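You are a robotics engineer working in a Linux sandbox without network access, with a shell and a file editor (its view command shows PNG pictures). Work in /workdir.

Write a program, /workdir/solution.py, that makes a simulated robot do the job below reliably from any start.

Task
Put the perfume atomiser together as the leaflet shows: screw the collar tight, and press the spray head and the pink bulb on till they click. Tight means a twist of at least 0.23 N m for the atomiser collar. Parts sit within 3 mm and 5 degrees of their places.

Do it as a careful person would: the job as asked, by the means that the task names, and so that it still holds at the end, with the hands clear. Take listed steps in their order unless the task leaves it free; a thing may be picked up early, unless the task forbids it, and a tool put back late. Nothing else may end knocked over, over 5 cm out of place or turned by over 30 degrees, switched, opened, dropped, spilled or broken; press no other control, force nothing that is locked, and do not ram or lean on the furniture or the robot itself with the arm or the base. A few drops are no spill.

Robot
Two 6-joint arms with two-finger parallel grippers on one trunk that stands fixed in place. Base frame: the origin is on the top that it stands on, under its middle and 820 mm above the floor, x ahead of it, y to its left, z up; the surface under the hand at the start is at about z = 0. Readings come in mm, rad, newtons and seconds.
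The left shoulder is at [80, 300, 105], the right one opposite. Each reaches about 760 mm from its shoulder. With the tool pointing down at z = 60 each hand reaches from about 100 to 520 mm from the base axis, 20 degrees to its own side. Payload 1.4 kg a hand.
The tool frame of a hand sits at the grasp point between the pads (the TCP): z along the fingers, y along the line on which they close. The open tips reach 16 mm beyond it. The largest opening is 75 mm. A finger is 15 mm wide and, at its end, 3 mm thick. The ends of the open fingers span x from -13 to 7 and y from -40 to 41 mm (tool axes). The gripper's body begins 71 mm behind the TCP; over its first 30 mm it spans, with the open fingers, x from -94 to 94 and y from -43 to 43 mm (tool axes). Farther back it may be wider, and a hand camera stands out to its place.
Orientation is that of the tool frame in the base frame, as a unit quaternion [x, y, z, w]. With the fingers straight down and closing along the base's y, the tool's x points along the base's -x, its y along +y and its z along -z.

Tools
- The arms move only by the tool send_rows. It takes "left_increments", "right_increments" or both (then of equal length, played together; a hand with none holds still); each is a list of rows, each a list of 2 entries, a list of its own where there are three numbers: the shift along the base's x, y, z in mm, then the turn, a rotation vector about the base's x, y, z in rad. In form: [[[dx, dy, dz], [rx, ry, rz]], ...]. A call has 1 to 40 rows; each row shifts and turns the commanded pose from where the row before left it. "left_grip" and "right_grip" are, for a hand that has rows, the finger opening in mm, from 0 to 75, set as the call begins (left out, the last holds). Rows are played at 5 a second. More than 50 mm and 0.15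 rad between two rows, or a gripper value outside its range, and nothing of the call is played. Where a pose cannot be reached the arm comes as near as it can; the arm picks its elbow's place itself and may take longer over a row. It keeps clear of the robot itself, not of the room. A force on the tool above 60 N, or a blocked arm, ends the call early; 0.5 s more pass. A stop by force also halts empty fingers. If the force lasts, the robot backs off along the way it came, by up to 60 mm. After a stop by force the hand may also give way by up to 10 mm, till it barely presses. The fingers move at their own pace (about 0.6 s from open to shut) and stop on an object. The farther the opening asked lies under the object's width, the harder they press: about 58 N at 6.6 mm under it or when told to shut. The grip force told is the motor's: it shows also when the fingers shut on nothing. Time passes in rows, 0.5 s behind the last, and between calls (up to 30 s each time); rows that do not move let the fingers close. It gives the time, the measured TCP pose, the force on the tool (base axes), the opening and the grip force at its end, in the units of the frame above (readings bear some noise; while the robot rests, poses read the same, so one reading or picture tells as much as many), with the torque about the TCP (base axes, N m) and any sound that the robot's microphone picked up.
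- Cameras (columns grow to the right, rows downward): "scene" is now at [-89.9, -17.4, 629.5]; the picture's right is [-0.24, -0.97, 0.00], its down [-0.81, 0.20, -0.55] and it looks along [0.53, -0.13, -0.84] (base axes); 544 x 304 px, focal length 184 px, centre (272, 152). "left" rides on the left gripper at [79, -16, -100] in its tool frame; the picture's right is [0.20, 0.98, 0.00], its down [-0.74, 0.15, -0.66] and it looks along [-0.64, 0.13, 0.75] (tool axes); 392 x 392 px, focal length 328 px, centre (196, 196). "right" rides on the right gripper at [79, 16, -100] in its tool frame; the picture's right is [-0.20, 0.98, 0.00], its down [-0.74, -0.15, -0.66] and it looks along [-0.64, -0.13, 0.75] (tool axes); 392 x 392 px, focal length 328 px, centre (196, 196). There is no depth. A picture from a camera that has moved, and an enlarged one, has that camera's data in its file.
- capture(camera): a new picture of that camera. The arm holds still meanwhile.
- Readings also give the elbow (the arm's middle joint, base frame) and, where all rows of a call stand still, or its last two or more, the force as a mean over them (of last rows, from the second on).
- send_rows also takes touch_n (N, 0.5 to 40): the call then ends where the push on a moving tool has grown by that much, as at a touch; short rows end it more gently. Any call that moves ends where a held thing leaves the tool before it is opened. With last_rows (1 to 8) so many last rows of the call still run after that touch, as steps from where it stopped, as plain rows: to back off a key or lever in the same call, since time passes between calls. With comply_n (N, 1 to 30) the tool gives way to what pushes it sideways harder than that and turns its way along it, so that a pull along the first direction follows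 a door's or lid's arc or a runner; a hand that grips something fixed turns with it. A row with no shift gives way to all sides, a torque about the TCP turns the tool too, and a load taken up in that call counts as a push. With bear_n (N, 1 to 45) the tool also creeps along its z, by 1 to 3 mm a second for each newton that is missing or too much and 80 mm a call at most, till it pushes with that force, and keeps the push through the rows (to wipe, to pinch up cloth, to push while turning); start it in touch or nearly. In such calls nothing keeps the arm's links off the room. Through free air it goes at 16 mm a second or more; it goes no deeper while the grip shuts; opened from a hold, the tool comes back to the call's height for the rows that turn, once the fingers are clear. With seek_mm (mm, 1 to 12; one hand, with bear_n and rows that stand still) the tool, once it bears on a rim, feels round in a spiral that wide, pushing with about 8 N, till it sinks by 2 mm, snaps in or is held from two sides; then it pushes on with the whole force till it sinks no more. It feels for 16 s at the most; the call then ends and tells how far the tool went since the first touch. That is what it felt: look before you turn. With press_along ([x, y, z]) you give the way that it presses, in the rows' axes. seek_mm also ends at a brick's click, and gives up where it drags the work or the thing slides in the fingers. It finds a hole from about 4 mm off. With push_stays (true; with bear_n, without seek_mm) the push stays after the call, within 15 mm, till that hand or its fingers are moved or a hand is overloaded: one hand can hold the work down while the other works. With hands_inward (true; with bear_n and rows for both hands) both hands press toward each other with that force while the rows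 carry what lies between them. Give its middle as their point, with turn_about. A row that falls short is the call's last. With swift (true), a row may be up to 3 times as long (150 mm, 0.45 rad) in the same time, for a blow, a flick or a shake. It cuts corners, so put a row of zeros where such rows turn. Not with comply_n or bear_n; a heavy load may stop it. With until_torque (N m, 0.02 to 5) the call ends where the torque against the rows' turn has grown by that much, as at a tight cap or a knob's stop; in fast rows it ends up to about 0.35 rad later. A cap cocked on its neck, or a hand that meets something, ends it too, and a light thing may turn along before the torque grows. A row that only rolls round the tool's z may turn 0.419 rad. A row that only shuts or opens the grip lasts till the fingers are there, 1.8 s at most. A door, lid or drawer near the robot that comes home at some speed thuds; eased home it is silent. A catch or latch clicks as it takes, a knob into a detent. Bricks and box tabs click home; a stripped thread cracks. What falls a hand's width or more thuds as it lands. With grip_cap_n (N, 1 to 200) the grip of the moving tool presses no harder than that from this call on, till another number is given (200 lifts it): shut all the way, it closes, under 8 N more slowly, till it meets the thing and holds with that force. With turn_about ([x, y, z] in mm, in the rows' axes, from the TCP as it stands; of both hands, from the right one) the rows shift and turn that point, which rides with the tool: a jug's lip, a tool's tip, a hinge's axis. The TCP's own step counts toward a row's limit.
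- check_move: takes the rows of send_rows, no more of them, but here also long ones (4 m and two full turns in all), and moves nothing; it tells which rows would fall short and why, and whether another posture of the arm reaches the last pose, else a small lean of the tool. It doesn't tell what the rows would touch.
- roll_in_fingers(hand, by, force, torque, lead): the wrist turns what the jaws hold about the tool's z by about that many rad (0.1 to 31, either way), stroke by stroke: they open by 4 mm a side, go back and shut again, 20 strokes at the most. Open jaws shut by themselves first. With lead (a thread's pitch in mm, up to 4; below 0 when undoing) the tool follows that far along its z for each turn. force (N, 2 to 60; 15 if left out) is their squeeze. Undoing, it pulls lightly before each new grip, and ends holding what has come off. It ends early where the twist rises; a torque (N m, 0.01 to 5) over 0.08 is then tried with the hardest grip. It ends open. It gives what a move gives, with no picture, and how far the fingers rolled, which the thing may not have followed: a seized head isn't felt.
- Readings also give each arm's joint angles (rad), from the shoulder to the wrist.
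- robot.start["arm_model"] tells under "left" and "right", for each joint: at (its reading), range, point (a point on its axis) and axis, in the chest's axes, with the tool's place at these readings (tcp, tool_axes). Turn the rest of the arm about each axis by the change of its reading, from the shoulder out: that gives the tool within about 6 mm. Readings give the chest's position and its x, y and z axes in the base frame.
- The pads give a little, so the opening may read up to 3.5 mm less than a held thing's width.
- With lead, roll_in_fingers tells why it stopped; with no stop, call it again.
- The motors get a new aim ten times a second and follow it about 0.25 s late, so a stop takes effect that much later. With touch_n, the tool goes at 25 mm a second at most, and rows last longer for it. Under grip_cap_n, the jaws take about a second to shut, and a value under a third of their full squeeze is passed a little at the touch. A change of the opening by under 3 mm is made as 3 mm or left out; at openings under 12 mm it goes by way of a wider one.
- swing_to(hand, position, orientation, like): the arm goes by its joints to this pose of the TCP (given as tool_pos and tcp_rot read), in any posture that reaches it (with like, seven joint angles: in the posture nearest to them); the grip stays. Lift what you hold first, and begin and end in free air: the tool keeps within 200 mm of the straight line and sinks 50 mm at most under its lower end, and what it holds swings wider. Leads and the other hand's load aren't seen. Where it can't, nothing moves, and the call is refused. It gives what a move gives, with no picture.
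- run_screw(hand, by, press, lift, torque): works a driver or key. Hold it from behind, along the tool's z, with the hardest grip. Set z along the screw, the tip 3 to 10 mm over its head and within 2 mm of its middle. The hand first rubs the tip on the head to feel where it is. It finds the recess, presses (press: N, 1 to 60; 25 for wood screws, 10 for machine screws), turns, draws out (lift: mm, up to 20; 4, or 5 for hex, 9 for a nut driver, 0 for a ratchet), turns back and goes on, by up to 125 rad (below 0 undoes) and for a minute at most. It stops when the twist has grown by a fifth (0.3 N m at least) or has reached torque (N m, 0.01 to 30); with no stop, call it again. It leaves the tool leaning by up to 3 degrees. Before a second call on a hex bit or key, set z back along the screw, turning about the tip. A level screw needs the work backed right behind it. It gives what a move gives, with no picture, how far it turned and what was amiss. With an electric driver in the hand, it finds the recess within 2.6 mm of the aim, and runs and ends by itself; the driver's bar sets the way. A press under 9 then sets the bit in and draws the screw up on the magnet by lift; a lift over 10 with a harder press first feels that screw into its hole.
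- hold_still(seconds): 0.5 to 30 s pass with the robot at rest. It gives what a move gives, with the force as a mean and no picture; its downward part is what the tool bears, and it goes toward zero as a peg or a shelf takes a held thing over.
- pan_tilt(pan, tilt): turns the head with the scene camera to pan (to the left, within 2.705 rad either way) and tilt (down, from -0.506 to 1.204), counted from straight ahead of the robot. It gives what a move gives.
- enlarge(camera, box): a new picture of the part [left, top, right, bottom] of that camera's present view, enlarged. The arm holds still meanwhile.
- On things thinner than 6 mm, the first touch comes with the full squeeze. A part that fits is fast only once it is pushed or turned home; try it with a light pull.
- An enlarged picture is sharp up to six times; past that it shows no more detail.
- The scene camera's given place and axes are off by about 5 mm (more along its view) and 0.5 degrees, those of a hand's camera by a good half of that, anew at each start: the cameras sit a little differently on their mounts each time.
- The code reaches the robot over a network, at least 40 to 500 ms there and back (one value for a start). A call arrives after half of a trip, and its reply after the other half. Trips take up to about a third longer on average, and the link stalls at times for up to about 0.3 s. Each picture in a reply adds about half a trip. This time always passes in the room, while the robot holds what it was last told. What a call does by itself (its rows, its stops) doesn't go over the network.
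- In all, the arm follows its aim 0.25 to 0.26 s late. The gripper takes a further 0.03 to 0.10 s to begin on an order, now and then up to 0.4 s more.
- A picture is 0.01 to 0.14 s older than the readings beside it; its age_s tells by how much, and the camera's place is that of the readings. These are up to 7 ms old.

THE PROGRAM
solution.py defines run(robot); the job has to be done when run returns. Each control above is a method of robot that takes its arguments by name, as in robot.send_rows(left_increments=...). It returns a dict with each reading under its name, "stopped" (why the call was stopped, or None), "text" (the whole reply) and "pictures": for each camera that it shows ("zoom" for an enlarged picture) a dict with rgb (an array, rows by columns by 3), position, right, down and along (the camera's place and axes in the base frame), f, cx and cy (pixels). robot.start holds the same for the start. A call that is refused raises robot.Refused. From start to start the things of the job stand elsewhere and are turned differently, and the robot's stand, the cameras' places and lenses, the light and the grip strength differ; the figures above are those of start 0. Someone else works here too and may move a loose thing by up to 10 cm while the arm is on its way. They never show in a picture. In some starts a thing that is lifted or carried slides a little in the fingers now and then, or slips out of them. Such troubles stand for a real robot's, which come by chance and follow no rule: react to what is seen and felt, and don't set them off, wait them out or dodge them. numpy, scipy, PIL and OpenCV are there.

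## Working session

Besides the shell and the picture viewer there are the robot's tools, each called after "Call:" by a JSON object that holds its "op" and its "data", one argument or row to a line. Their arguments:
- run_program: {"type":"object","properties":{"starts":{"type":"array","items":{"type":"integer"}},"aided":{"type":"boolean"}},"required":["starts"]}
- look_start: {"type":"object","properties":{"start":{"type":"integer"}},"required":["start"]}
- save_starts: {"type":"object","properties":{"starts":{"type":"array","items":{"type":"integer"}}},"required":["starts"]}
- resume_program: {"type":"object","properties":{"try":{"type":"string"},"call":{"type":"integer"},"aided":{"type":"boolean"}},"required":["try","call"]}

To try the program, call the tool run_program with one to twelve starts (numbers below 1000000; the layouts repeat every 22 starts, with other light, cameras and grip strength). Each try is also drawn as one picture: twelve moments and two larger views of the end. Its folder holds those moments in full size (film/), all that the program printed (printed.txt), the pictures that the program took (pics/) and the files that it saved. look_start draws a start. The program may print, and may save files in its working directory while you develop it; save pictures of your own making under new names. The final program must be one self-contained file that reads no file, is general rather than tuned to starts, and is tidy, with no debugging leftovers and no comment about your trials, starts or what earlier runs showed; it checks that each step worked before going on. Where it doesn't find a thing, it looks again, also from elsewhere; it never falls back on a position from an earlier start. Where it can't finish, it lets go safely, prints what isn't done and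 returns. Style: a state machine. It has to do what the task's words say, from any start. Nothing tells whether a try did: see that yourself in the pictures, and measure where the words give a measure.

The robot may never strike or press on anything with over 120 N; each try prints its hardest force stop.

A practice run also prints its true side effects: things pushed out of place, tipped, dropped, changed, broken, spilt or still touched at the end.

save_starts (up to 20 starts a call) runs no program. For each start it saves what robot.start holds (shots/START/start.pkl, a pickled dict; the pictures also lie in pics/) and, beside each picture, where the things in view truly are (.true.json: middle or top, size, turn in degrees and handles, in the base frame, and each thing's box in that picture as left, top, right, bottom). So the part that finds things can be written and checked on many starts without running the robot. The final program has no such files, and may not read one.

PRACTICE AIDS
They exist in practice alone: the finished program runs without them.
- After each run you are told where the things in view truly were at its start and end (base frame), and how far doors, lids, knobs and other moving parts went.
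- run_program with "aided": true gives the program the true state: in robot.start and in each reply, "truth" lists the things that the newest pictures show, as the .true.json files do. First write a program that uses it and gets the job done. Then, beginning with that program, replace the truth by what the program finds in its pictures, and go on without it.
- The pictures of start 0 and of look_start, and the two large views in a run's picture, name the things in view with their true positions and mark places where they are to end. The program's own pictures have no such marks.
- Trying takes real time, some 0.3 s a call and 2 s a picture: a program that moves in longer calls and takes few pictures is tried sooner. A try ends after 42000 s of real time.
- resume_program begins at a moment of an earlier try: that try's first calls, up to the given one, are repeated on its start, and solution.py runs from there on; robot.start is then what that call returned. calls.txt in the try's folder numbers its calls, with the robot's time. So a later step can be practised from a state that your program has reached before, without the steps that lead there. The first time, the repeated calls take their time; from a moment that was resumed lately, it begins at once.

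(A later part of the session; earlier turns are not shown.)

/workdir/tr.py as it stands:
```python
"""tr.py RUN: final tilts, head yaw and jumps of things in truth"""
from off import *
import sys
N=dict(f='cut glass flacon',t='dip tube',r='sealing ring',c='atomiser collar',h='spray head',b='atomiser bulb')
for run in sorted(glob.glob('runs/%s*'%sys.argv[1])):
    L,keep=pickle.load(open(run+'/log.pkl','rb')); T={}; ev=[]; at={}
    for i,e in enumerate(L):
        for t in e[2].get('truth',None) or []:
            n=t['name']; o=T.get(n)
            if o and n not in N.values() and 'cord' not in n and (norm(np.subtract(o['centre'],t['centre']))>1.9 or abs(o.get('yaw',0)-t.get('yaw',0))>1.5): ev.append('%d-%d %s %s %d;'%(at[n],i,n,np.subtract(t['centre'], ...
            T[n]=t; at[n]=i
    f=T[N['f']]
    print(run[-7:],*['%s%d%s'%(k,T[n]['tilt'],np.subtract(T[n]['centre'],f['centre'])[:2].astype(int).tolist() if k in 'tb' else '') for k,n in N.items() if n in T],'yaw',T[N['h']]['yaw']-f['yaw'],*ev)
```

```bash
cd /workdir && ./sm 046 700; python3 tr.py 046
```

```text
046_start225 overview [64]carry0.00 Et4 s0.7 Er7 s0.1 [132]stand_up Ec2 Ec2 Ec1 Ec1 Ec1 Ec2 
  [245]!enter:the collar does not go on Ec5 s4.3 s3.4 s2.2 s1.3 s0.1 [333]carry0.74 [365]twist T0.48/-0.53 s-0.9 Eh4 <snap> s-0.2 Eb6 <snap> s0.1 [543]finish
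046_start226 [40]carry0.00 Et6 s0.9 Er4 s0.7 see(0.00) 
  [111]!take:the collar is not where it was expected overview Ec9 s4.9 s4.0 s3.3 s1.8 s1.4 s0.5 s0.2 [254]carry-2.60 [274]carry-0.55 [304]twist T0.47/-0.46 s-0.4 Eh1 Eh6 <snap> s-0.4 Eb-1 Eb0 Eb6 <snap> s1.0 [444]finish
046_start242 [40]carry0.00 Et7 s-0.3 Er6 s-0.6 Ec-0 Ec1 Ec0 Ec0 Ec0 Ec1 
  [218]!enter:the collar does not go on Ec5 s4.4 s3.3 s2.4 s1.5 s0.4 s0.0 [325]carry-0.74 [358]twist T0.68/-0.57 s-0.2 Eh7 <snap> s-0.2 Eb4 <snap> s-0.2 [455]finish
046_start243 
  [40]!make_room:there is no place to work on the flacon 
  [41]!make_room:there is no place to work on the flacon 
  [42]!make_room:there is no place to work on the flacon 
  [43]!make_room:there is no place to work on the flacon 
  [44]!make_room:there is no place to work on the flacon
046_start251 [40]carry0.00 Et5 s0.4 Er4 
  [105]!enter:the ring sticks on its way down Er6 s-0.2 Ec6 s4.2 s3.2 s2.0 s1.2 s0.2 [236]carry-2.60 [271]twist T0.56/-0.50 s-0.2 Eh5 <snap> s-0.2 Eb5 <snap> s1.3 [381]finish
046_start252 
  [40]!make_room:there is no place to work on the flacon 
  [41]!make_room:there is no place to work on the flacon 
  [42]!make_room:there is no place to work on the flacon 
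  [43]!make_room:there is no place to work on the flacon 
  [44]!make_room:there is no place to work on the flacon
046_start253 Et5 s-0.4 Er7 s-0.3 [91]stand_up see(0.32) 
  [94]!stand_up:the collar is not where it was expected overview [111]stand_up see(0.31) 
  [114]!stand_up:the collar is not where it was expected overview [131]stand_up see(0.29) 
  [134]!stand_up:the collar is not where it was expected overview [151]stand_up see(0.30) 
  [154]!stand_up:the collar is not where it was expected overview [171]stand_up
046_start254 Et4 s0.4 Er6 s0.2 Ec6 s4.7 s3.9 s2.7 s1.4 s0.6 s0.2 [219]twist T0.59/-0.50 s0.2 Eh8 <snap> s-0.8 Eb5 <snap> s-0.1 [312]finish
046_start255 [40]carry0.00 Et6 s-0.2 Er6 s0.9 Ec6 s5.1 s3.8 s2.8 s1.8 s0.8 s-0.0 [227]carry-1.72 [259]twist T0.45/-0.48 s-0.4 Eh7 <snap> s-0.6 Eb-2 Eb0 Eb0 Eb-0 Eb5 <snap> s1.0 [440]finish
046_start258 Et7 s-0.4 Er6 s0.0 [100]stand_up Ec5 s5.7 s4.5 s3.4 s2.4 s1.2 s-0.1 [235]carry-2.60 see(0.46) [255]carry-0.56 [287]twist T0.54/-0.44 s-0.5 Eh1 Eh0 Eh6 <snap> s-0.2 Eb7 <snap> s-0.3 [455]finish
046_start260 [40]carry0.00 Et6 s0.3 Er17 s-1.0 see(0.10) 
  [128]!take:the collar is not where it was expected overview Ec0 Ec1 Ec4 s4.6 s3.4 s2.1 s1.5 s0.1 [313]carry1.88 [347]twist T0.46/-0.49 s-0.9 Eh0 Eh1 Eh4 <snap> s-1.0 Eb-1 Eb7 <snap> s0.1 [521]finish
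046_start261 [40]carry0.00 
  [69]!take:the fingers did not close on the part Et5 s-0.2 Er14 s0.1 Ec5 s5.3 s3.9 s2.8 s2.0 s0.8 s0.5 [274]carry-2.60 [289]carry1.46 [323]twist T0.49/-0.53 s0.2 Eh8 <snap> s-0.8 Eb5 <snap> s0.1 [470]finish
tart225 f0 t0[0, 1] r0 c0 h1 b1[0, 2] yaw 0.0
tart226 f0 t0[0, 0] r0 c0 h1 b1[0, 0] yaw 0.0
tart242 f0 t0[0, 0] r0 c0 h1 b1[0, 0] yaw 0.0
tart243 f0 t0[63, -74] r0 c0 h0 b0[31, -307] yaw 46.0
tart251 f0 t0[0, 0] r0 c0 h1 b1[0, 1] yaw 1.0
tart252 f0 t0[-17, -89] r0 c0 h0 b0[-10, -311] yaw 41.0
tart253 f0 t0[-1, -1] r0 c0 h0 b0[68, -158] yaw 67.0
tart254 f0 t0[-1, 0] r0 c0 h1 b1[-2, 0] yaw 0.0
tart255 f0 t0[0, 0] r0 c0 h1 b1[0, 1] yaw -1.0
tart258 f0 t0[0, -1] r0 c0 h1 b1[0, -1] yaw 0.0
tart260 f0 t0[0, 0] r0 c0 h1 b1[0, 1] yaw 2.0
tart261 f0 t0[0, 0] r0 c0 h0 b0[0, 0] yaw 0.0
```

```bash
cd /workdir && ls && wc -l src/*.py
```

```text
away.py
build.py
cal.pkl
dev.py
dev1.py
dev2.py
dev3.py
dev4.py
dev5.py
dev6.py
dev7.py
dev8.py
devlib.py
drop.py
e1.py
ed.py
hd.pkl
hd.py
kin.py
lab.py
lib.py
lib0.py
lib1.py
mont.py
mv.py
off.py
old
ov.py
pics
prof.py
runs
shots
show.py
sm
solution.py
src
st6.py
st7.py
st8.py
start0
stiff.py
study.py
study2.py
study3.py
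study4.py
study5.py
sy
t.py
t2.py
t3.py
t4.py
tab.py
tr.py
two.py
v
   147 src/a_kin.py
   234 src/b_arm.py
    92 src/c_shot.py
   164 src/d_board.py
   243 src/e_shape.py
    60 src/f_kit.py
   110 src/g_room.py
    37 src/h_survey.py
   109 src/i_search.py
   313 src/j_scene.py
   175 src/k_1plan.py
   482 src/k_2job.py
    35 src/log.py
  2201 total
```

```bash
cd /workdir && cat src/k_1plan.py
```

```text
# ---------------------------------------------------------------- planning

STROKE, LAST_TWIST, TWIST_OPENING = 3.53, 0.44, 48.0


def grasp_pose(thing, grip, R):
    """The tool's pose for a grip. A low thing is taken nearer the fingertips, so that they clear its support."""
    middle = thing.point(grip.height)
    depth = middle[2] - thing.bounds()[:, 2].min() - 0.5 - 5 * abs(R[2, 0])
    return middle - max(grip.reach, FINGERTIPS + depth / R[2, 2]) * R[:, 2], R


def lift_for(name):
    return 72.0 if name == "tube" else 22.0


def head_ease(arm, room, head, R, flacon):
    """How freely a hand that takes the head like R clears the nozzle, and can set it over the label."""
    turn = flacon.R @ rot_z(NOZZLE_OVER_LABEL) @ head.R.T
    p, frame = grasp_pose(head.posed(flacon.point(SEATS["head"]), turn @ head.R), GRIPS["head"], turn @ R)
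    return min(40 * (0.7 - abs(heading(-head.R[:, 1] @ R))),
               room.ease(arm, [(p, frame), (p + 28 * UP, frame)], GRIPS["head"].width, ["flacon", "hands"]))


def best_grasp(arm, room, name, thing, flacons):
    """The easiest way to take a part: its ease, the tool's frame, and which of the flacon's poses suits it."""
    grip, best = GRIPS[name], (-np.inf, -np.inf, None, None)
    support = "flacon" if norm((thing.p - flacons[0].p)[:2]) < 12 else name + " stand"
    choices = [(abs(turn) + 2 * rank, turn, tilt)
               for rank, tilt in enumerate(grip.tilts) for turn in np.arange(-1.95, 2, 0.15)]
    for cost, turn, tilt in sorted(choices):
        if 12 - cost < best[0]:
            break
        p, R = grasp_pose(thing, grip, turn_onto(UP, thing.axis) @ tool_frame(arm.outward(thing.p) + turn, tilt))
        ease = room.ease(arm, [(p, R), (p + lift_for(name) * UP, R)], grip.width, [name, support])
        flacon = flacons[0]
        if name == "head" and ease - cost > best[0]:
            eases = [head_ease(arm, room, thing, R, flacon) for flacon in flacons]
            ease, flacon = min(ease, max(eases)), flacons[int(np.argmax(eases))]
        best = max(best, (ease - cost, ease, R, flacon), key=lambda entry: entry[0])
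    return best[1:]


def best_regrip(arm, room, name, thing):
    """The frame of the tool that is as nearly along a leaning or lying part as can be."""
    grip, choices = GRIPS[name], []
    for yaw in np.arange(0, 2 * np.pi, 0.1):
        for tilt in np.arange(-3.1, 3.1, 0.1):
            R = turn_onto(UP, thing.axis) @ tool_frame(yaw, tilt)
            if R[2, 2] < -0.7 and abs(R[2, 1]) < 0.08:
                choices.append((abs(tilt) + 2 * abs(R[2, 1]), R))
    for need in (4, 0):
        for _, R in sorted(choices, key=lambda choice: choice[0]):
            p = grasp_pose(thing, grip, R)[0]
            if room.ease(arm, [(p, R), (p + 12 * UP, R)], grip.width, [name]) > need:
                return R
    raise Trouble("the %s cannot be reached" % name)


def best_set_down(scene, name):
    """The pose of the tool that sets the held part on a free place, upright if it can, or the tube in its holder."""
    arm, board = scene.arm, scene.board
    places = np.array([at_rest(board, p, 1)[0] for p in board.middle + grid(230, 12)
                       if not -28 < beyond_edge(board, p)[0] < 40 and 215 < arm.radius(p) < 370])
    outside = np.array([max(0, beyond_edge(board, p)[0]) for p in places])
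    places = places[np.argsort(2 * outside - np.minimum(70, scene.room.gaps(places)))]
    for tilt in (np.clip(np.arctan2(-arm.held.axis[0], -arm.held.axis[2]), -0.65, 0.7), 0.0):
        for place in [scene.on_stand(name).point(TUBE_END)] if name == "tube" else places:
            for turn in (1.5, -1.5, 1.0, -1.0, 0.5, -0.5, 0.0):
                R = tool_frame(arm.outward(place) + turn, tilt)
                points = arm.held.bounds() @ R.T
                p = place - np.r_[points[:, :2].mean(0), points[:, 2].min()]
                if name == "tube":
                    p, R = arm.pose_to_bring(TUBE_END, place, R)
                poses = [(p, R), (p + lift_for(name) * UP, R)]
                if scene.room.ease(arm, poses, GRIPS[name].width, ["tube stand"] * (name == "tube")) > 4:
                    return p, R
    raise Trouble("there is no place to set the %s down" % name)


def head_frame(arm, flacon):
    """The frame of the tool that has the held head's nozzle over the label."""
    return flacon.R @ rot_z(NOZZLE_OVER_LABEL) @ arm.held.R.T


def best_entry(arm, room, name, flacon):
    """The ease and the pose of the easiest way to have the held part upright over the flacon."""
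    outward = arm.outward(flacon.p)
    frames = [tool_frame(outward + turn) for turn in sorted(np.arange(-2.5, 2.6, 0.5), key=abs)]
    if name == "collar":
        frames = [tool_frame(outward + STROKE / 2)]
    if name == "head":
        frames = [head_frame(arm, flacon)]
    over = flacon.point(TIPS[name] + max(0.0, MOUTHS[name]) + 11)
    ways = [[arm.pose_to_bring(MOUTHS[name], over, R), arm.pose_to_bring(0, flacon.point(SEATS[name]), R)]
            for R in frames]
    return max([(room.ease(arm, way, arm.opening, ["flacon"]), way[0]) for way in ways], key=lambda entry: entry[0])


def twist_poses(flacon, bearing):
    """Poses for the last twist. Left hand: above, holding. Right hand: standing off, gripping, turned."""
    R = tool_frame(bearing, 1.0)
    holding = flacon.p + 38 * UP - 10 * R[:, 2]
    gripping, turned = [(flacon.point(SEATS["collar"] + 10) - 9 * frame[:, 2], frame)
                        for frame in (tool_frame(bearing + k * LAST_TWIST / 2, -0.62) for k in (1, -1))]
    standing_off = (gripping[0] - 39 * gripping[1][:, 2], gripping[1])
    return [(holding + 60 * UP, R), (holding, R)], [standing_off, gripping, turned]


def best_twist(right, left, room, flacon):
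    """The ease and the bearing of the easiest way for both hands to take the flacon."""
    gone, best = ["flacon", "tube", "ring", "collar", "hands"], (-np.inf, -np.inf, None)
    for aside in sorted(np.arange(-0.5, 0.51, 0.05), key=abs):
        if 12 - 8 * abs(aside) < best[0]:
            break
        bearing = right.outward(flacon.p) - 2.0 + aside
        left_poses, right_poses = twist_poses(flacon, bearing)
        ease = min(room.ease(left, left_poses, 62.0, gone), room.ease(right, right_poses, TWIST_OPENING - PLAY, gone))
        best = max(best, (ease - 8 * abs(aside), ease, bearing), key=lambda entry: entry[0])
    return best[1:]


def facings(arm, flacon, bearing):
    """The flacon turned so that a pair of facets lies along a bearing; label toward the arm first."""
    yaws = sorted(bearing + np.arange(8) * np.pi / 4, key=lambda yaw: -abs(wrap(yaw - arm.outward(flacon.p))))
    return [flacon.posed(flacon.p, rot_z(yaw)) for yaw in yaws]


def work_pose(scene, left, p, need, unhindered):
    """The flacon at a place, turned for the last steps; None if the work left is not that easy there."""
    right, room = scene.arm, copy.copy(scene.room)
    flacon = Thing(assembly({"tube": SEATS["tube"], "collar": SEATS["collar"]}), scene.board.scale, p)
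    room.posts = {**room.posts, "flacon": np.vstack([flacon.posts(), [*p[:2], 22, flacon.point(TIPS["bulb"])[2]]])}
    strokes = [(flacon.point(z), tool_frame(right.outward(p) + turn))
               for z, turn in ((134, STROKE / 2), (102, 0.0), (102, -STROKE / 2))]
    if room.ease(right, strokes, GRIPS["collar"].width, ["flacon", "tube", "hands"]) < need:
        return None
    ease, bearing = best_twist(right, left, room, flacon)
    if ease < need:
        return None
    choices = facings(right, flacon, bearing)
    for name, best in unhindered.items():
        ease, _, chosen = best_grasp(right, room, name, scene.things[name], choices)
        if best > 0 and ease < min(need, best - 1):
            return None
        choices = [chosen] if name == "head" else choices
    return choices[0]


def best_work_pose(scene, left):
    """Where the flacon should stand: where it is if that will do, else near by with a free straight way there."""
    flacon, board, arm = scene.flacon, scene.board, scene.arm
    out = beyond_edge(board, flacon.p)[0]
    stays = angle_between(flacon.axis, UP) < 0.05 and (out < -20 or out > 33) and 245 < arm.radius(flacon.p) < 375
    spots = []
    for p in flacon.p + grid(280, 14):
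        out, radius = beyond_edge(board, p)[0], arm.radius(p)
        if (out < -32 or out > 45) and 258 < radius < 360:
            way = np.linspace(flacon.p, p, 30) * [1, 1, 0] + UP * board.middle[2]
            gaps = scene.room.gaps(way, ["flacon"]) - 33 * board.scale
            if gaps.min() >= min(8.0, gaps[0] - 0.5) and gaps[-1] > 14:
                spots.append((norm(p - flacon.p) + 150 * (out > 0) + max(0, radius - 330), at_rest(board, p, 26)[0]))
    spots = [p for _, p in sorted(spots, key=lambda spot: spot[0])]
    room = copy.copy(scene.room)
    room.posts = {name: posts for name, posts in room.posts.items() if name != "flacon"}
    turned = facings(arm, flacon.posed((spots + [flacon.p])[0]), 0.0)
    unhindered = {name: best_grasp(arm, room, name, scene.things[name], turned)[0] for name in SEATS if name in scene.things}
    for need, places in ((2, [flacon.p] * int(stays)), (9, spots), (5, spots), (0.5, [flacon.p] * int(stays) + spots)):
        for p in places:
            pose = work_pose(scene, left, p, need, unhindered)
            if pose:
                return pose
    raise Trouble("there is no place to work on the flacon")
```

```bash
cd /workdir && cat src/k_2job.py
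```

```text
# --------------------------------------------------------------------- job

TIGHT = 0.45
HARDEST_PRESS = 56.0
TRIES = 4
PARKS = {"right": ([190, -90, 70], tool_frame(-0.45, 0.25)), "left": ([250, -70, 225], tool_frame(-0.3, 0.9))}

# The state to go on from when a state has run into trouble.
FALLBACK = {"enter": "take", "stand_up": "take", "put_away": "take", "steady": "face", "twist": "face",
            "seat": "check", "push_home": "check", "screw": "check"}


class Job:
    """The state machine. Each state is a method that returns the name of the next state."""

    def __init__(self, robot):
        self.right, self.left = Arm(robot, "right"), Arm(robot, "left")
        self.room = Room([self.right, self.left])
        self.scene = Scene(self.right, self.room)
        self.parts = list(SEATS)
        self.carrying, self.steadying = False, False
        self.clicked, self.tight = False, False
        self.push, self.turned = 10.0, 0.0
        self.lost, self.resume = None, None
        self.work_place, self.bearing = None, None
        self.troubles = Counter()

    @property
    def part(self):
        """The part that is next to be fitted."""
        return self.parts[0]

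    # ------------------------------------------------------------- skills

    def approach(self, thing, grip, R, within=0.7):
        """Lowers the open right hand round a thing that it hovers over."""
        p, R = grasp_pose(thing, grip, R)
        self.right.move(p + 6 * UP, R, step=10)
        self.right.settle(p, R, within=within)

    def grasp(self, thing, grip, R, within=0.7):
        arm = self.right
        self.approach(thing, grip, R, within)
        arm.grip(0, grip.force)
        arm.hold(thing)
        rep(arm, 'gripped')  #D
        if not -4.5 < arm.opening - grip.width * thing.scale < 1.5:
            raise Trouble("the fingers did not close on the part")

    def release(self, opening, height=26.0):
        self.right.grip(min(75.0, opening))
        self.right.held, self.carrying = None, False
        self.right.rise(height)

    def hover(self, thing, grip, R):
        """Brings the open right hand over a thing."""
        self.right.grip(grip.width + PLAY)
        p = grasp_pose(thing, grip, R)[0]
        travel(self.right, self.room, *self.right.pose_at(self.right.joints_near(p + 32 * UP, R)))

    def park(self, arm):
        place, R = PARKS[arm.name]
        travel(arm, self.room, arm.shoulder + place, R)

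    def pick_up(self, R, lift):
        arm, scene, name = self.right, self.scene, self.part
        self.hover(scene.things[name], GRIPS[name], R)
        scene.confirm(name)
        self.grasp(scene.things[name], GRIPS[name], R)
        arm.held.shape, self.carrying = SHAPES[name], True
        scene.forget(name)
        arm.shift(UP * lift, step=5)

    def set_down(self):
        arm, name = self.right, self.part
        p, R = best_set_down(self.scene, name)
        travel(arm, self.room, p + lift_for(name) * UP, R)
        arm.settle(p + (lift_for(name) - 6) * UP, R, within=1.5)
        arm.move(p + 4 * UP, R, step=4)
        arm.dip(arm.pose[0][2] - p[2] + 0.5, 1.5)
        rep(arm, 'set down')  #D
        self.scene.place(name, self.scene.on_stand(name) if name == "tube" else arm.load)
        self.release(GRIPS[name].width + PLAY, 50.0)

    def carry_flacon(self, goal):
        """Moves the flacon, low over the board, by its neck or its collar."""
        arm, scene = self.right, self.scene
        turn = wrap(heading(goal.R[:, 0]) - heading(scene.flacon.R[:, 0]))
        grip = GRIPS["flacon"]
        if "collar" in scene.seats:
            grip = GRIPS["collar"]._replace(height=scene.seats["collar"] + GRIPS["collar"].height)
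        yaw = (arm.outward(scene.flacon.p) + arm.outward(goal.p) - turn) / 2

        def ease(R):
            poses = [grasp_pose(scene.flacon, grip, turn_onto(UP, scene.flacon.axis) @ R),
                     grasp_pose(goal, grip, rot_z(turn) @ R)]
            return self.room.ease(arm, poses + [(p + 20 * UP, R) for p, R in poses], grip.width, ["flacon"])

        R = max((tool_frame(yaw + aside, tilt) for tilt in (0, 0.15, 0.3) for aside in (0, 0.7, -0.7, 1.4, -1.4)), key=ease)
        say('carry', scene.flacon.p, 'to', goal.p, 'turn', turn, 'ease', ease(R))  #D
        start = turn_onto(UP, scene.flacon.axis) @ R
        self.hover(scene.flacon, grip, start)
        scene.confirm("flacon")
        self.grasp(scene.flacon, grip, start, within=1.0)
        level = scene.board.middle[2] + 9
        arm.shift(UP * (level - scene.flacon.p[2]), step=4)
        p, R = arm.pose_to_bring(0, goal.p, rot_z(turn) @ R)
        arm.turn(arm.held.p, turn / 2)
        arm.move(p + UP * (level - goal.p[2]), R, step=8)
        arm.move(p - 1.5 * UP, R, step=2)
        scene.place("flacon", scene.flacon.posed(np.r_[arm.load.p[:2], goal.p[2]], goal.R))
        self.release(grip.width + PLAY)
        scene.confirm("flacon")
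        tell('flacon')  #D

    def line_up(self, R, correction, gap):
        """Hovers with the held part's mouth a gap over the tip that it has to pass. Returns the tip's height."""
        arm, scene, name = self.right, self.scene, self.part
        goal = None
        for _ in range(4):
            tip = scene.flacon.point(TIPS[name])
            if name in BEARERS or arm.sees(scene.flacon.point(40)):
                tip = scene.see_tip(name, scene.confirm_top(9.0 if goal is None else 4.0, 1.5))
            if goal is not None and norm((tip - goal)[:2]) < 0.6:
                break
            p, R = arm.pose_to_bring(MOUTHS[name], tip + correction, R, 9.0 * (name in PUSHES))
            if goal is None:
                arm.move(np.r_[p[:2], arm.aimed_pose[0][2]], R, step=8)
                arm.move(p + (gap + 2.5) * UP, R, step=5)
            arm.settle(p, R, above=gap)
            goal = tip
        return tip[2]

    def goes_on(self, tip_height, gap):
        """Lowers the held part onto the tip, and on toward its seat if it slides there. Returns whether it did."""
        arm, name = self.right, self.part
        arm.dip(gap + 6)
        rep(arm, 'dipped')  #D
        first = tip_height - arm.load.point(MOUTHS[name])[2]
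        if first < 4.2 and (first > 1.2 or name in PUSHES):
            arm.bear(0, 9 if name in PUSHES else 6, rest=2)
        depth = tip_height - arm.load.point(MOUTHS[name])[2]
        say('ENTRY', name, first, 'depth', depth); tell(name, 'tube')  #D
        if depth < (2.8 if name == "head" and depth > first + 1.4 else 4.2):
            return False
        if name in PUSHES:
            return True
        foot = self.scene.flacon.point(SEATS[name] + RELEASES[name])
        arm.move(*arm.pose_to_bring(0, foot, arm.aimed_pose[1]), step=3)
        rep(arm, 'down')  #D
        if name != "collar" and arm.load.p[2] > foot[2] + 8:
            arm.rise(TIPS[name] - MOUTHS[name] - SEATS[name])
            raise Trouble("the %s sticks on its way down" % name)
        return True

    def press(self):
        """Presses down harder and harder until the part clicks, or the hand sinks further than its joints give."""
        arm, force = self.right, 0.0
        deepest = self.scene.flacon.point(SEATS[self.part])[2] - 15
        while not self.heard_click() and force < HARDEST_PRESS and arm.load.p[2] > deepest:
            arm.bear(force, force + 4, rest=2)
            force += 4
            rep(arm, 'press %d' % force)  #D
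        arm.bear(force, 0)

    def stroke(self, angle):
        """Turns the held collar. Bearing down keeps the flacon still until the collar meets its seat."""
        arm, self.turned = self.right, angle
        arm.bear(0, self.push, rest=0)
        arm.turn(arm.held.p, -angle, push=self.push)
        rep(arm, 'STROKE %.2f push %d' % (angle, self.push))  #D
        arm.bear(self.push, 0)
        strayed = (self.work_place - arm.load.p) * [1, 1, 0]
        if norm(strayed) > 12 and self.scene.seats["collar"] < SEATS["collar"] + THREAD - 1.5:
            say('strayed', strayed)  #D
            arm.shift(10 * UP, step=4)
            arm.shift((self.work_place - arm.load.p) * [1, 1, 0], step=5)
            arm.shift(-11 * UP, step=3)
        flacon, self.scene.labelled = self.scene.flacon, False
        self.scene.note("flacon", flacon.posed(np.r_[arm.load.p[:2], flacon.p[2]]))

    def look_at_seat(self):
        """Hovers over the part last put on, from other sides too if it does not show. Returns it with its height."""
        scene, name = self.scene, self.part
        for aside in (0.0, -0.6, -1.2):
            yaw = self.right.outward(scene.flacon.p) + aside
            R = tool_frame(yaw + STROKE / 2) if name == "collar" else tool_frame(yaw, 0.3)
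            self.hover(scene.on_flacon(name), GRIPS[name], R)
            shot = scene.confirm("flacon", 16.0, loose=name)
            with suppress(Missing):
                return scene.see_seat(name, [shot], 30.0)
        raise Missing(name)

    def heard_click(self):
        self.clicked = self.clicked or any("snap" in sound or "click" in sound for sound in self.right.sounds)
        return self.clicked

    def next_part(self):
        self.parts.pop(0)
        self.clicked = False
        self.right.sounds.clear()
        return "make_room" if self.parts else "finish"

    # ------------------------------------------------------------- states

    def survey(self):
        scene = self.scene
        shots = scene.survey()
        for name in STANDS:
            scene.place(name, scene.on_stand(name))
        scene.find("collar", shots)
        scene.find("flacon", shots)
        return "make_room"

    def search(self):
        self.scene.find(self.lost)
        self.lost = None
        return "make_room" if self.resume == "take" else self.resume

    def make_room(self):
        """Sees to it that the flacon stands where the rest of the work can be done."""
        scene, flacon = self.scene, self.scene.flacon
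        if self.part == "head" and not scene.labelled:
            return "put_away" if self.carrying else "face"
        goal = best_work_pose(scene, self.left)
        if self.part != "head" or best_grasp(self.right, self.room, "head", scene.things["head"], [flacon])[0] > 2:
            goal = goal.posed(goal.p, rot_z(heading(flacon.R[:, 0])))
        if norm(goal.p - flacon.p) > 1 or norm(goal.R[:, 0] - flacon.R[:, 0]) > 0.1:
            if self.carrying:
                return "put_away"
            self.carry_flacon(goal)
        self.work_place = goal.p
        return "take"

    def take(self):
        arm, scene, name = self.right, self.scene, self.part
        if not self.carrying:
            ease, R, _ = best_grasp(arm, self.room, name, scene.things[name], [scene.flacon])
            say('grasp', name, 'ease', ease, 'z', R[:, 2], 'x', R[:, 0])  #D
            if ease < 0:
                return "stand_up"
            self.pick_up(R, lift_for(name))
        scene.see_held(name)
        return "enter"

    def stand_up(self):
        """Takes up a part that cannot be gripped as usual, to set it down upright. The tube is just held at a slant."""
        name = self.part
        self.count_trouble("the %s cannot be set upright" % name)
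        R = best_regrip(self.right, self.room, name, self.scene.things[name])
        say('regrip', name, 'z', R[:, 2], 'x', R[:, 0])  #D
        self.pick_up(R, 12.0)
        return "take" if name == "tube" else "put_away"

    def put_away(self):
        self.set_down()
        self.scene.find(self.part, guess=self.scene.things[self.part])
        return "make_room"

    def enter(self):
        """Sets the held part's mouth over its tip, and feels whether it goes on."""
        arm, scene, name = self.right, self.scene, self.part
        correction, gap = np.zeros(3), 8.5 if name in PUSHES else 4.5
        for attempt in range(6):
            ease, (p, R) = best_entry(arm, self.room, name, scene.flacon)
            say('entry ease', ease)  #D
            if ease < -3:
                self.count_trouble("the %s cannot be brought over the flacon" % name)
                return "put_away"
            if attempt == 0:
                if not arm.sees(scene.flacon.point(35), (p, R)):
                    scene.turn_to(scene.flacon.bounds(), 0.0)
                    scene.confirm("flacon")
                travel(arm, self.room, p, R)
            else:
                arm.move(p, R, step=5)
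            scene.see_held(name)
            R = head_frame(arm, scene.flacon) if name == "head" else R
            if self.goes_on(self.line_up(R, correction, gap), gap):
                return "seat"
            correction = correction + scene.see_miss(name)
            arm.dip(-10.5)
        raise Trouble("the %s does not go on" % name)

    def seat(self):
        """Presses the part home, or gives the collar its first stroke, and lets go."""
        name, self.carrying = self.part, False
        self.scene.note_seat(name, SEATS[name] + THREAD * (name == "collar"))
        if name in PUSHES:
            self.press()
        if name == "collar":
            self.stroke(STROKE)
        self.release(GRIPS[name].width + PLAY)
        return "check"

    def check(self):
        """Looks how far the part is above its seat, and decides what it needs."""
        scene, name = self.scene, self.part
        before = scene.seats[name]
        part, height = self.look_at_seat()
        tell(name, 'flacon')  #D
        gap = height - SEATS[name]
        scene.note_seat(name, height)
        if name == "collar" and gap < THREAD + 6 and not self.tight:
            stuck = before - height < 0.4 * self.turned * LEAD
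            self.push += 4 * stuck
            return "face" if gap < (1.5 if stuck else 0.3) or self.push > 22 else "screw"
        if name in PUSHES and gap < 11 and not self.heard_click():
            return "push_home"
        if gap > 3.5 and not self.heard_click():
            scene.unseat(name, part)
            self.count_trouble("the %s does not sit in its place" % name)
            return "take"
        scene.note_seat(name, SEATS[name])
        return self.next_part()

    def push_home(self):
        """Presses on the part from above with the fingertips, which cannot slide past it."""
        arm, scene, name = self.right, self.scene, self.part
        self.count_trouble("the %s does not click" % name)
        part, grip = scene.on_flacon(name), PUSHES[name]
        R = tool_frame(arm.outward(part.p))
        R = arm.pose_at(arm.joints_near(part.point(grip.height + grip.reach + 10), R))[1]
        self.approach(part, grip, R)
        arm.grip(grip.width * part.scale)
        arm.hold(part)
        self.press()
        self.release(grip.width + PLAY)
        return "check"

    def screw(self):
        """Runs the collar down by one more stroke, which ends just past where it should meet its seat."""
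        arm, scene = self.right, self.scene
        self.grasp(scene.on_flacon("collar"), GRIPS["collar"], tool_frame(arm.outward(scene.flacon.p) + STROKE / 2), 1.0)
        scene.see_held("collar")
        self.stroke(min(STROKE, (scene.seats["collar"] - SEATS["collar"]) / LEAD + 0.5))
        self.release(GRIPS["collar"].width + PLAY)
        return "check"

    def face(self):
        """Finds the label, and turns the flacon to suit the left hand and the spray head."""
        scene = self.scene
        for turn in (0.0, -1.6, 1.6):
            if not scene.labelled:
                scene.turn_to(scene.flacon.bounds(), turn, least_tilt=0.15)
                scene.confirm("flacon")
        if not scene.labelled:
            self.count_trouble("the flacon's label was not found")
            self.carry_flacon(scene.flacon.posed(scene.flacon.p, rot_z(-2.6) @ scene.flacon.R))
            return "face"
        if self.tight:
            return "check" if self.part == "collar" else "make_room"
        goal = best_work_pose(scene, self.left)
        if norm(goal.p - scene.flacon.p) > 1 or norm(goal.R[:, 0] - scene.flacon.R[:, 0]) > 0.2:
            self.carry_flacon(goal)
        return "steady"

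    def steady(self):
        """The left hand takes hold of the flacon."""
        left, scene = self.left, self.scene
        self.park(self.right)
        scene.calibrate_helper(left)
        ease, self.bearing = best_twist(self.right, left, self.room, scene.flacon)
        above, (p, R) = twist_poses(scene.flacon, self.bearing)[0]
        travel(left, self.room, *above)
        TAG[0] = 'left hover'  #D
        flacon, shots = scene.flacon, [left.shoot()]
        found, share = refine(flacon, flacon.leeway(4.0), shots, best_shift(flacon, shots, 10, 0.5, axes=shots[0].axes.T[:2]))
        say('left hover', ease, found.p - flacon.p, share)  #D
        if share < 0.3:
            raise Missing("flacon")
        p = p + found.p - flacon.p
        self.steadying = True
        left.move(p + 26 * UP, R, step=10)
        left.settle(p + 24 * UP, R, within=1.2)
        left.move(p, R, step=4)
        left.grip(0, 35)
        rep(left, 'left grip'); left.shoot(); tell('flacon')  #D
        if not 54 < left.opening / flacon.scale < 66:
            raise Trouble("the left hand did not get hold of the flacon")
        return "twist"

    def twist(self):
        """Tightens the collar against the left hand until both wrists feel the twist."""
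        arm, left, scene = self.right, self.left, self.scene
        arm.grip(TWIST_OPENING)
        travel(arm, self.room, *twist_poses(scene.flacon, self.bearing)[1][0])
        scene.confirm("flacon", lowest=46.0)
        p, R = twist_poses(scene.flacon, self.bearing)[1][1]
        for _ in range(16):
            arm.move(p, R, step=8)
            arm.settle(p, R, within=1.0)
            arm.grip(0)
            arm.hold(scene.on_flacon("collar"))
            for _ in range(8):
                arm.turn(arm.held.p, -LAST_TWIST / 8, step=0.04)
                left.read(arm.reply)
                say('TWIST', arm.torque[2], left.torque[2], arm.opening, arm.force)  #D
                self.tight = min(arm.torque[2], -left.torque[2]) > 0.3 and arm.torque[2] - left.torque[2] > 2 * TIGHT
                if self.tight:
                    break
            arm.turn(arm.held.p, 0.04)
            arm.grip(TWIST_OPENING)
            arm.held = None
            if self.tight:
                TAG[0] = 'x'; arm.shoot(); tell('flacon', 'collar')  #D
                self.clear_hands()
                return "check"
        raise Trouble("the collar does not get tight")

    def finish(self):
        self.park(self.right)
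        print("The atomiser is put together.")
        return "done"

    # ----------------------------------------------------------- troubles

    def clear_hands(self):
        """Lets go of all but a carried part, and takes the left hand away."""
        arm, left = self.right, self.left
        arm.follow([arm.aim])
        if arm.held and not self.carrying:
            arm.grip(min(75.0, arm.opening + 16))
            arm.held = None
        if self.steadying:
            if norm(arm.pose[0] - left.pose[0]) < 80:
                arm.shift(-38 * arm.pose[1][:, 2], step=10)
            self.park(arm)
            left.grip(75)
            left.shift(80 * UP, step=10)
            self.steadying = False
        if left.pose[0][1] < 180:
            self.park(left)

    def count_trouble(self, reason, state=None):
        key = state or reason, len(self.parts)
        self.troubles[key] += 1
        if self.troubles[key] > TRIES:
            raise GiveUp(reason)

    def recover(self, state, trouble):
        """Brings the hands into a known state after trouble. Returns the state to go on with."""
        arm, scene = self.right, self.scene
        say('TROUBLE', state, self.parts[:1], repr(trouble), traceback.format_exc()[-700:] if not isinstance(trouble, Missing) else '')  #D
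        self.count_trouble(str(trouble), state)
        if state != "search":
            self.resume = FALLBACK.get(state, state)
        if self.carrying and arm.grip(0, GRIPS[self.part].force) < GRIPS[self.part].width * scene.board.scale - 5:
            self.carrying, self.lost, self.resume = False, self.part, "take"
        elif isinstance(trouble, Missing):
            self.lost = trouble.name
            if self.lost in scene.seats:
                scene.unseat(self.lost)
            if self.lost != "flacon":
                self.resume = "take"
        self.clear_hands()
        return "search" if self.lost else self.resume

    def give_up(self, reason):
        print("Not finished: %s. Still to be fitted: %s." % (reason, ", ".join(self.parts) or "nothing"))
        with suppress(Trouble, self.right.robot.Refused):
            self.clear_hands()
            if self.carrying:
                self.set_down()
            self.park(self.right)


def run(robot):
    job, state = Job(robot), "survey"
    job, state = dev_start(job, state)  #D
    while state != "done":
        try:
            dev_state(job, state)  #D
            try:
                state = getattr(job, state)()
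            except (Trouble, robot.Refused) as trouble:
                state = job.recover(state, trouble)
        except (GiveUp, Trouble, robot.Refused) as reason:
            say('GIVE UP', traceback.format_exc()[-700:])  #D
            return job.give_up(reason)
```

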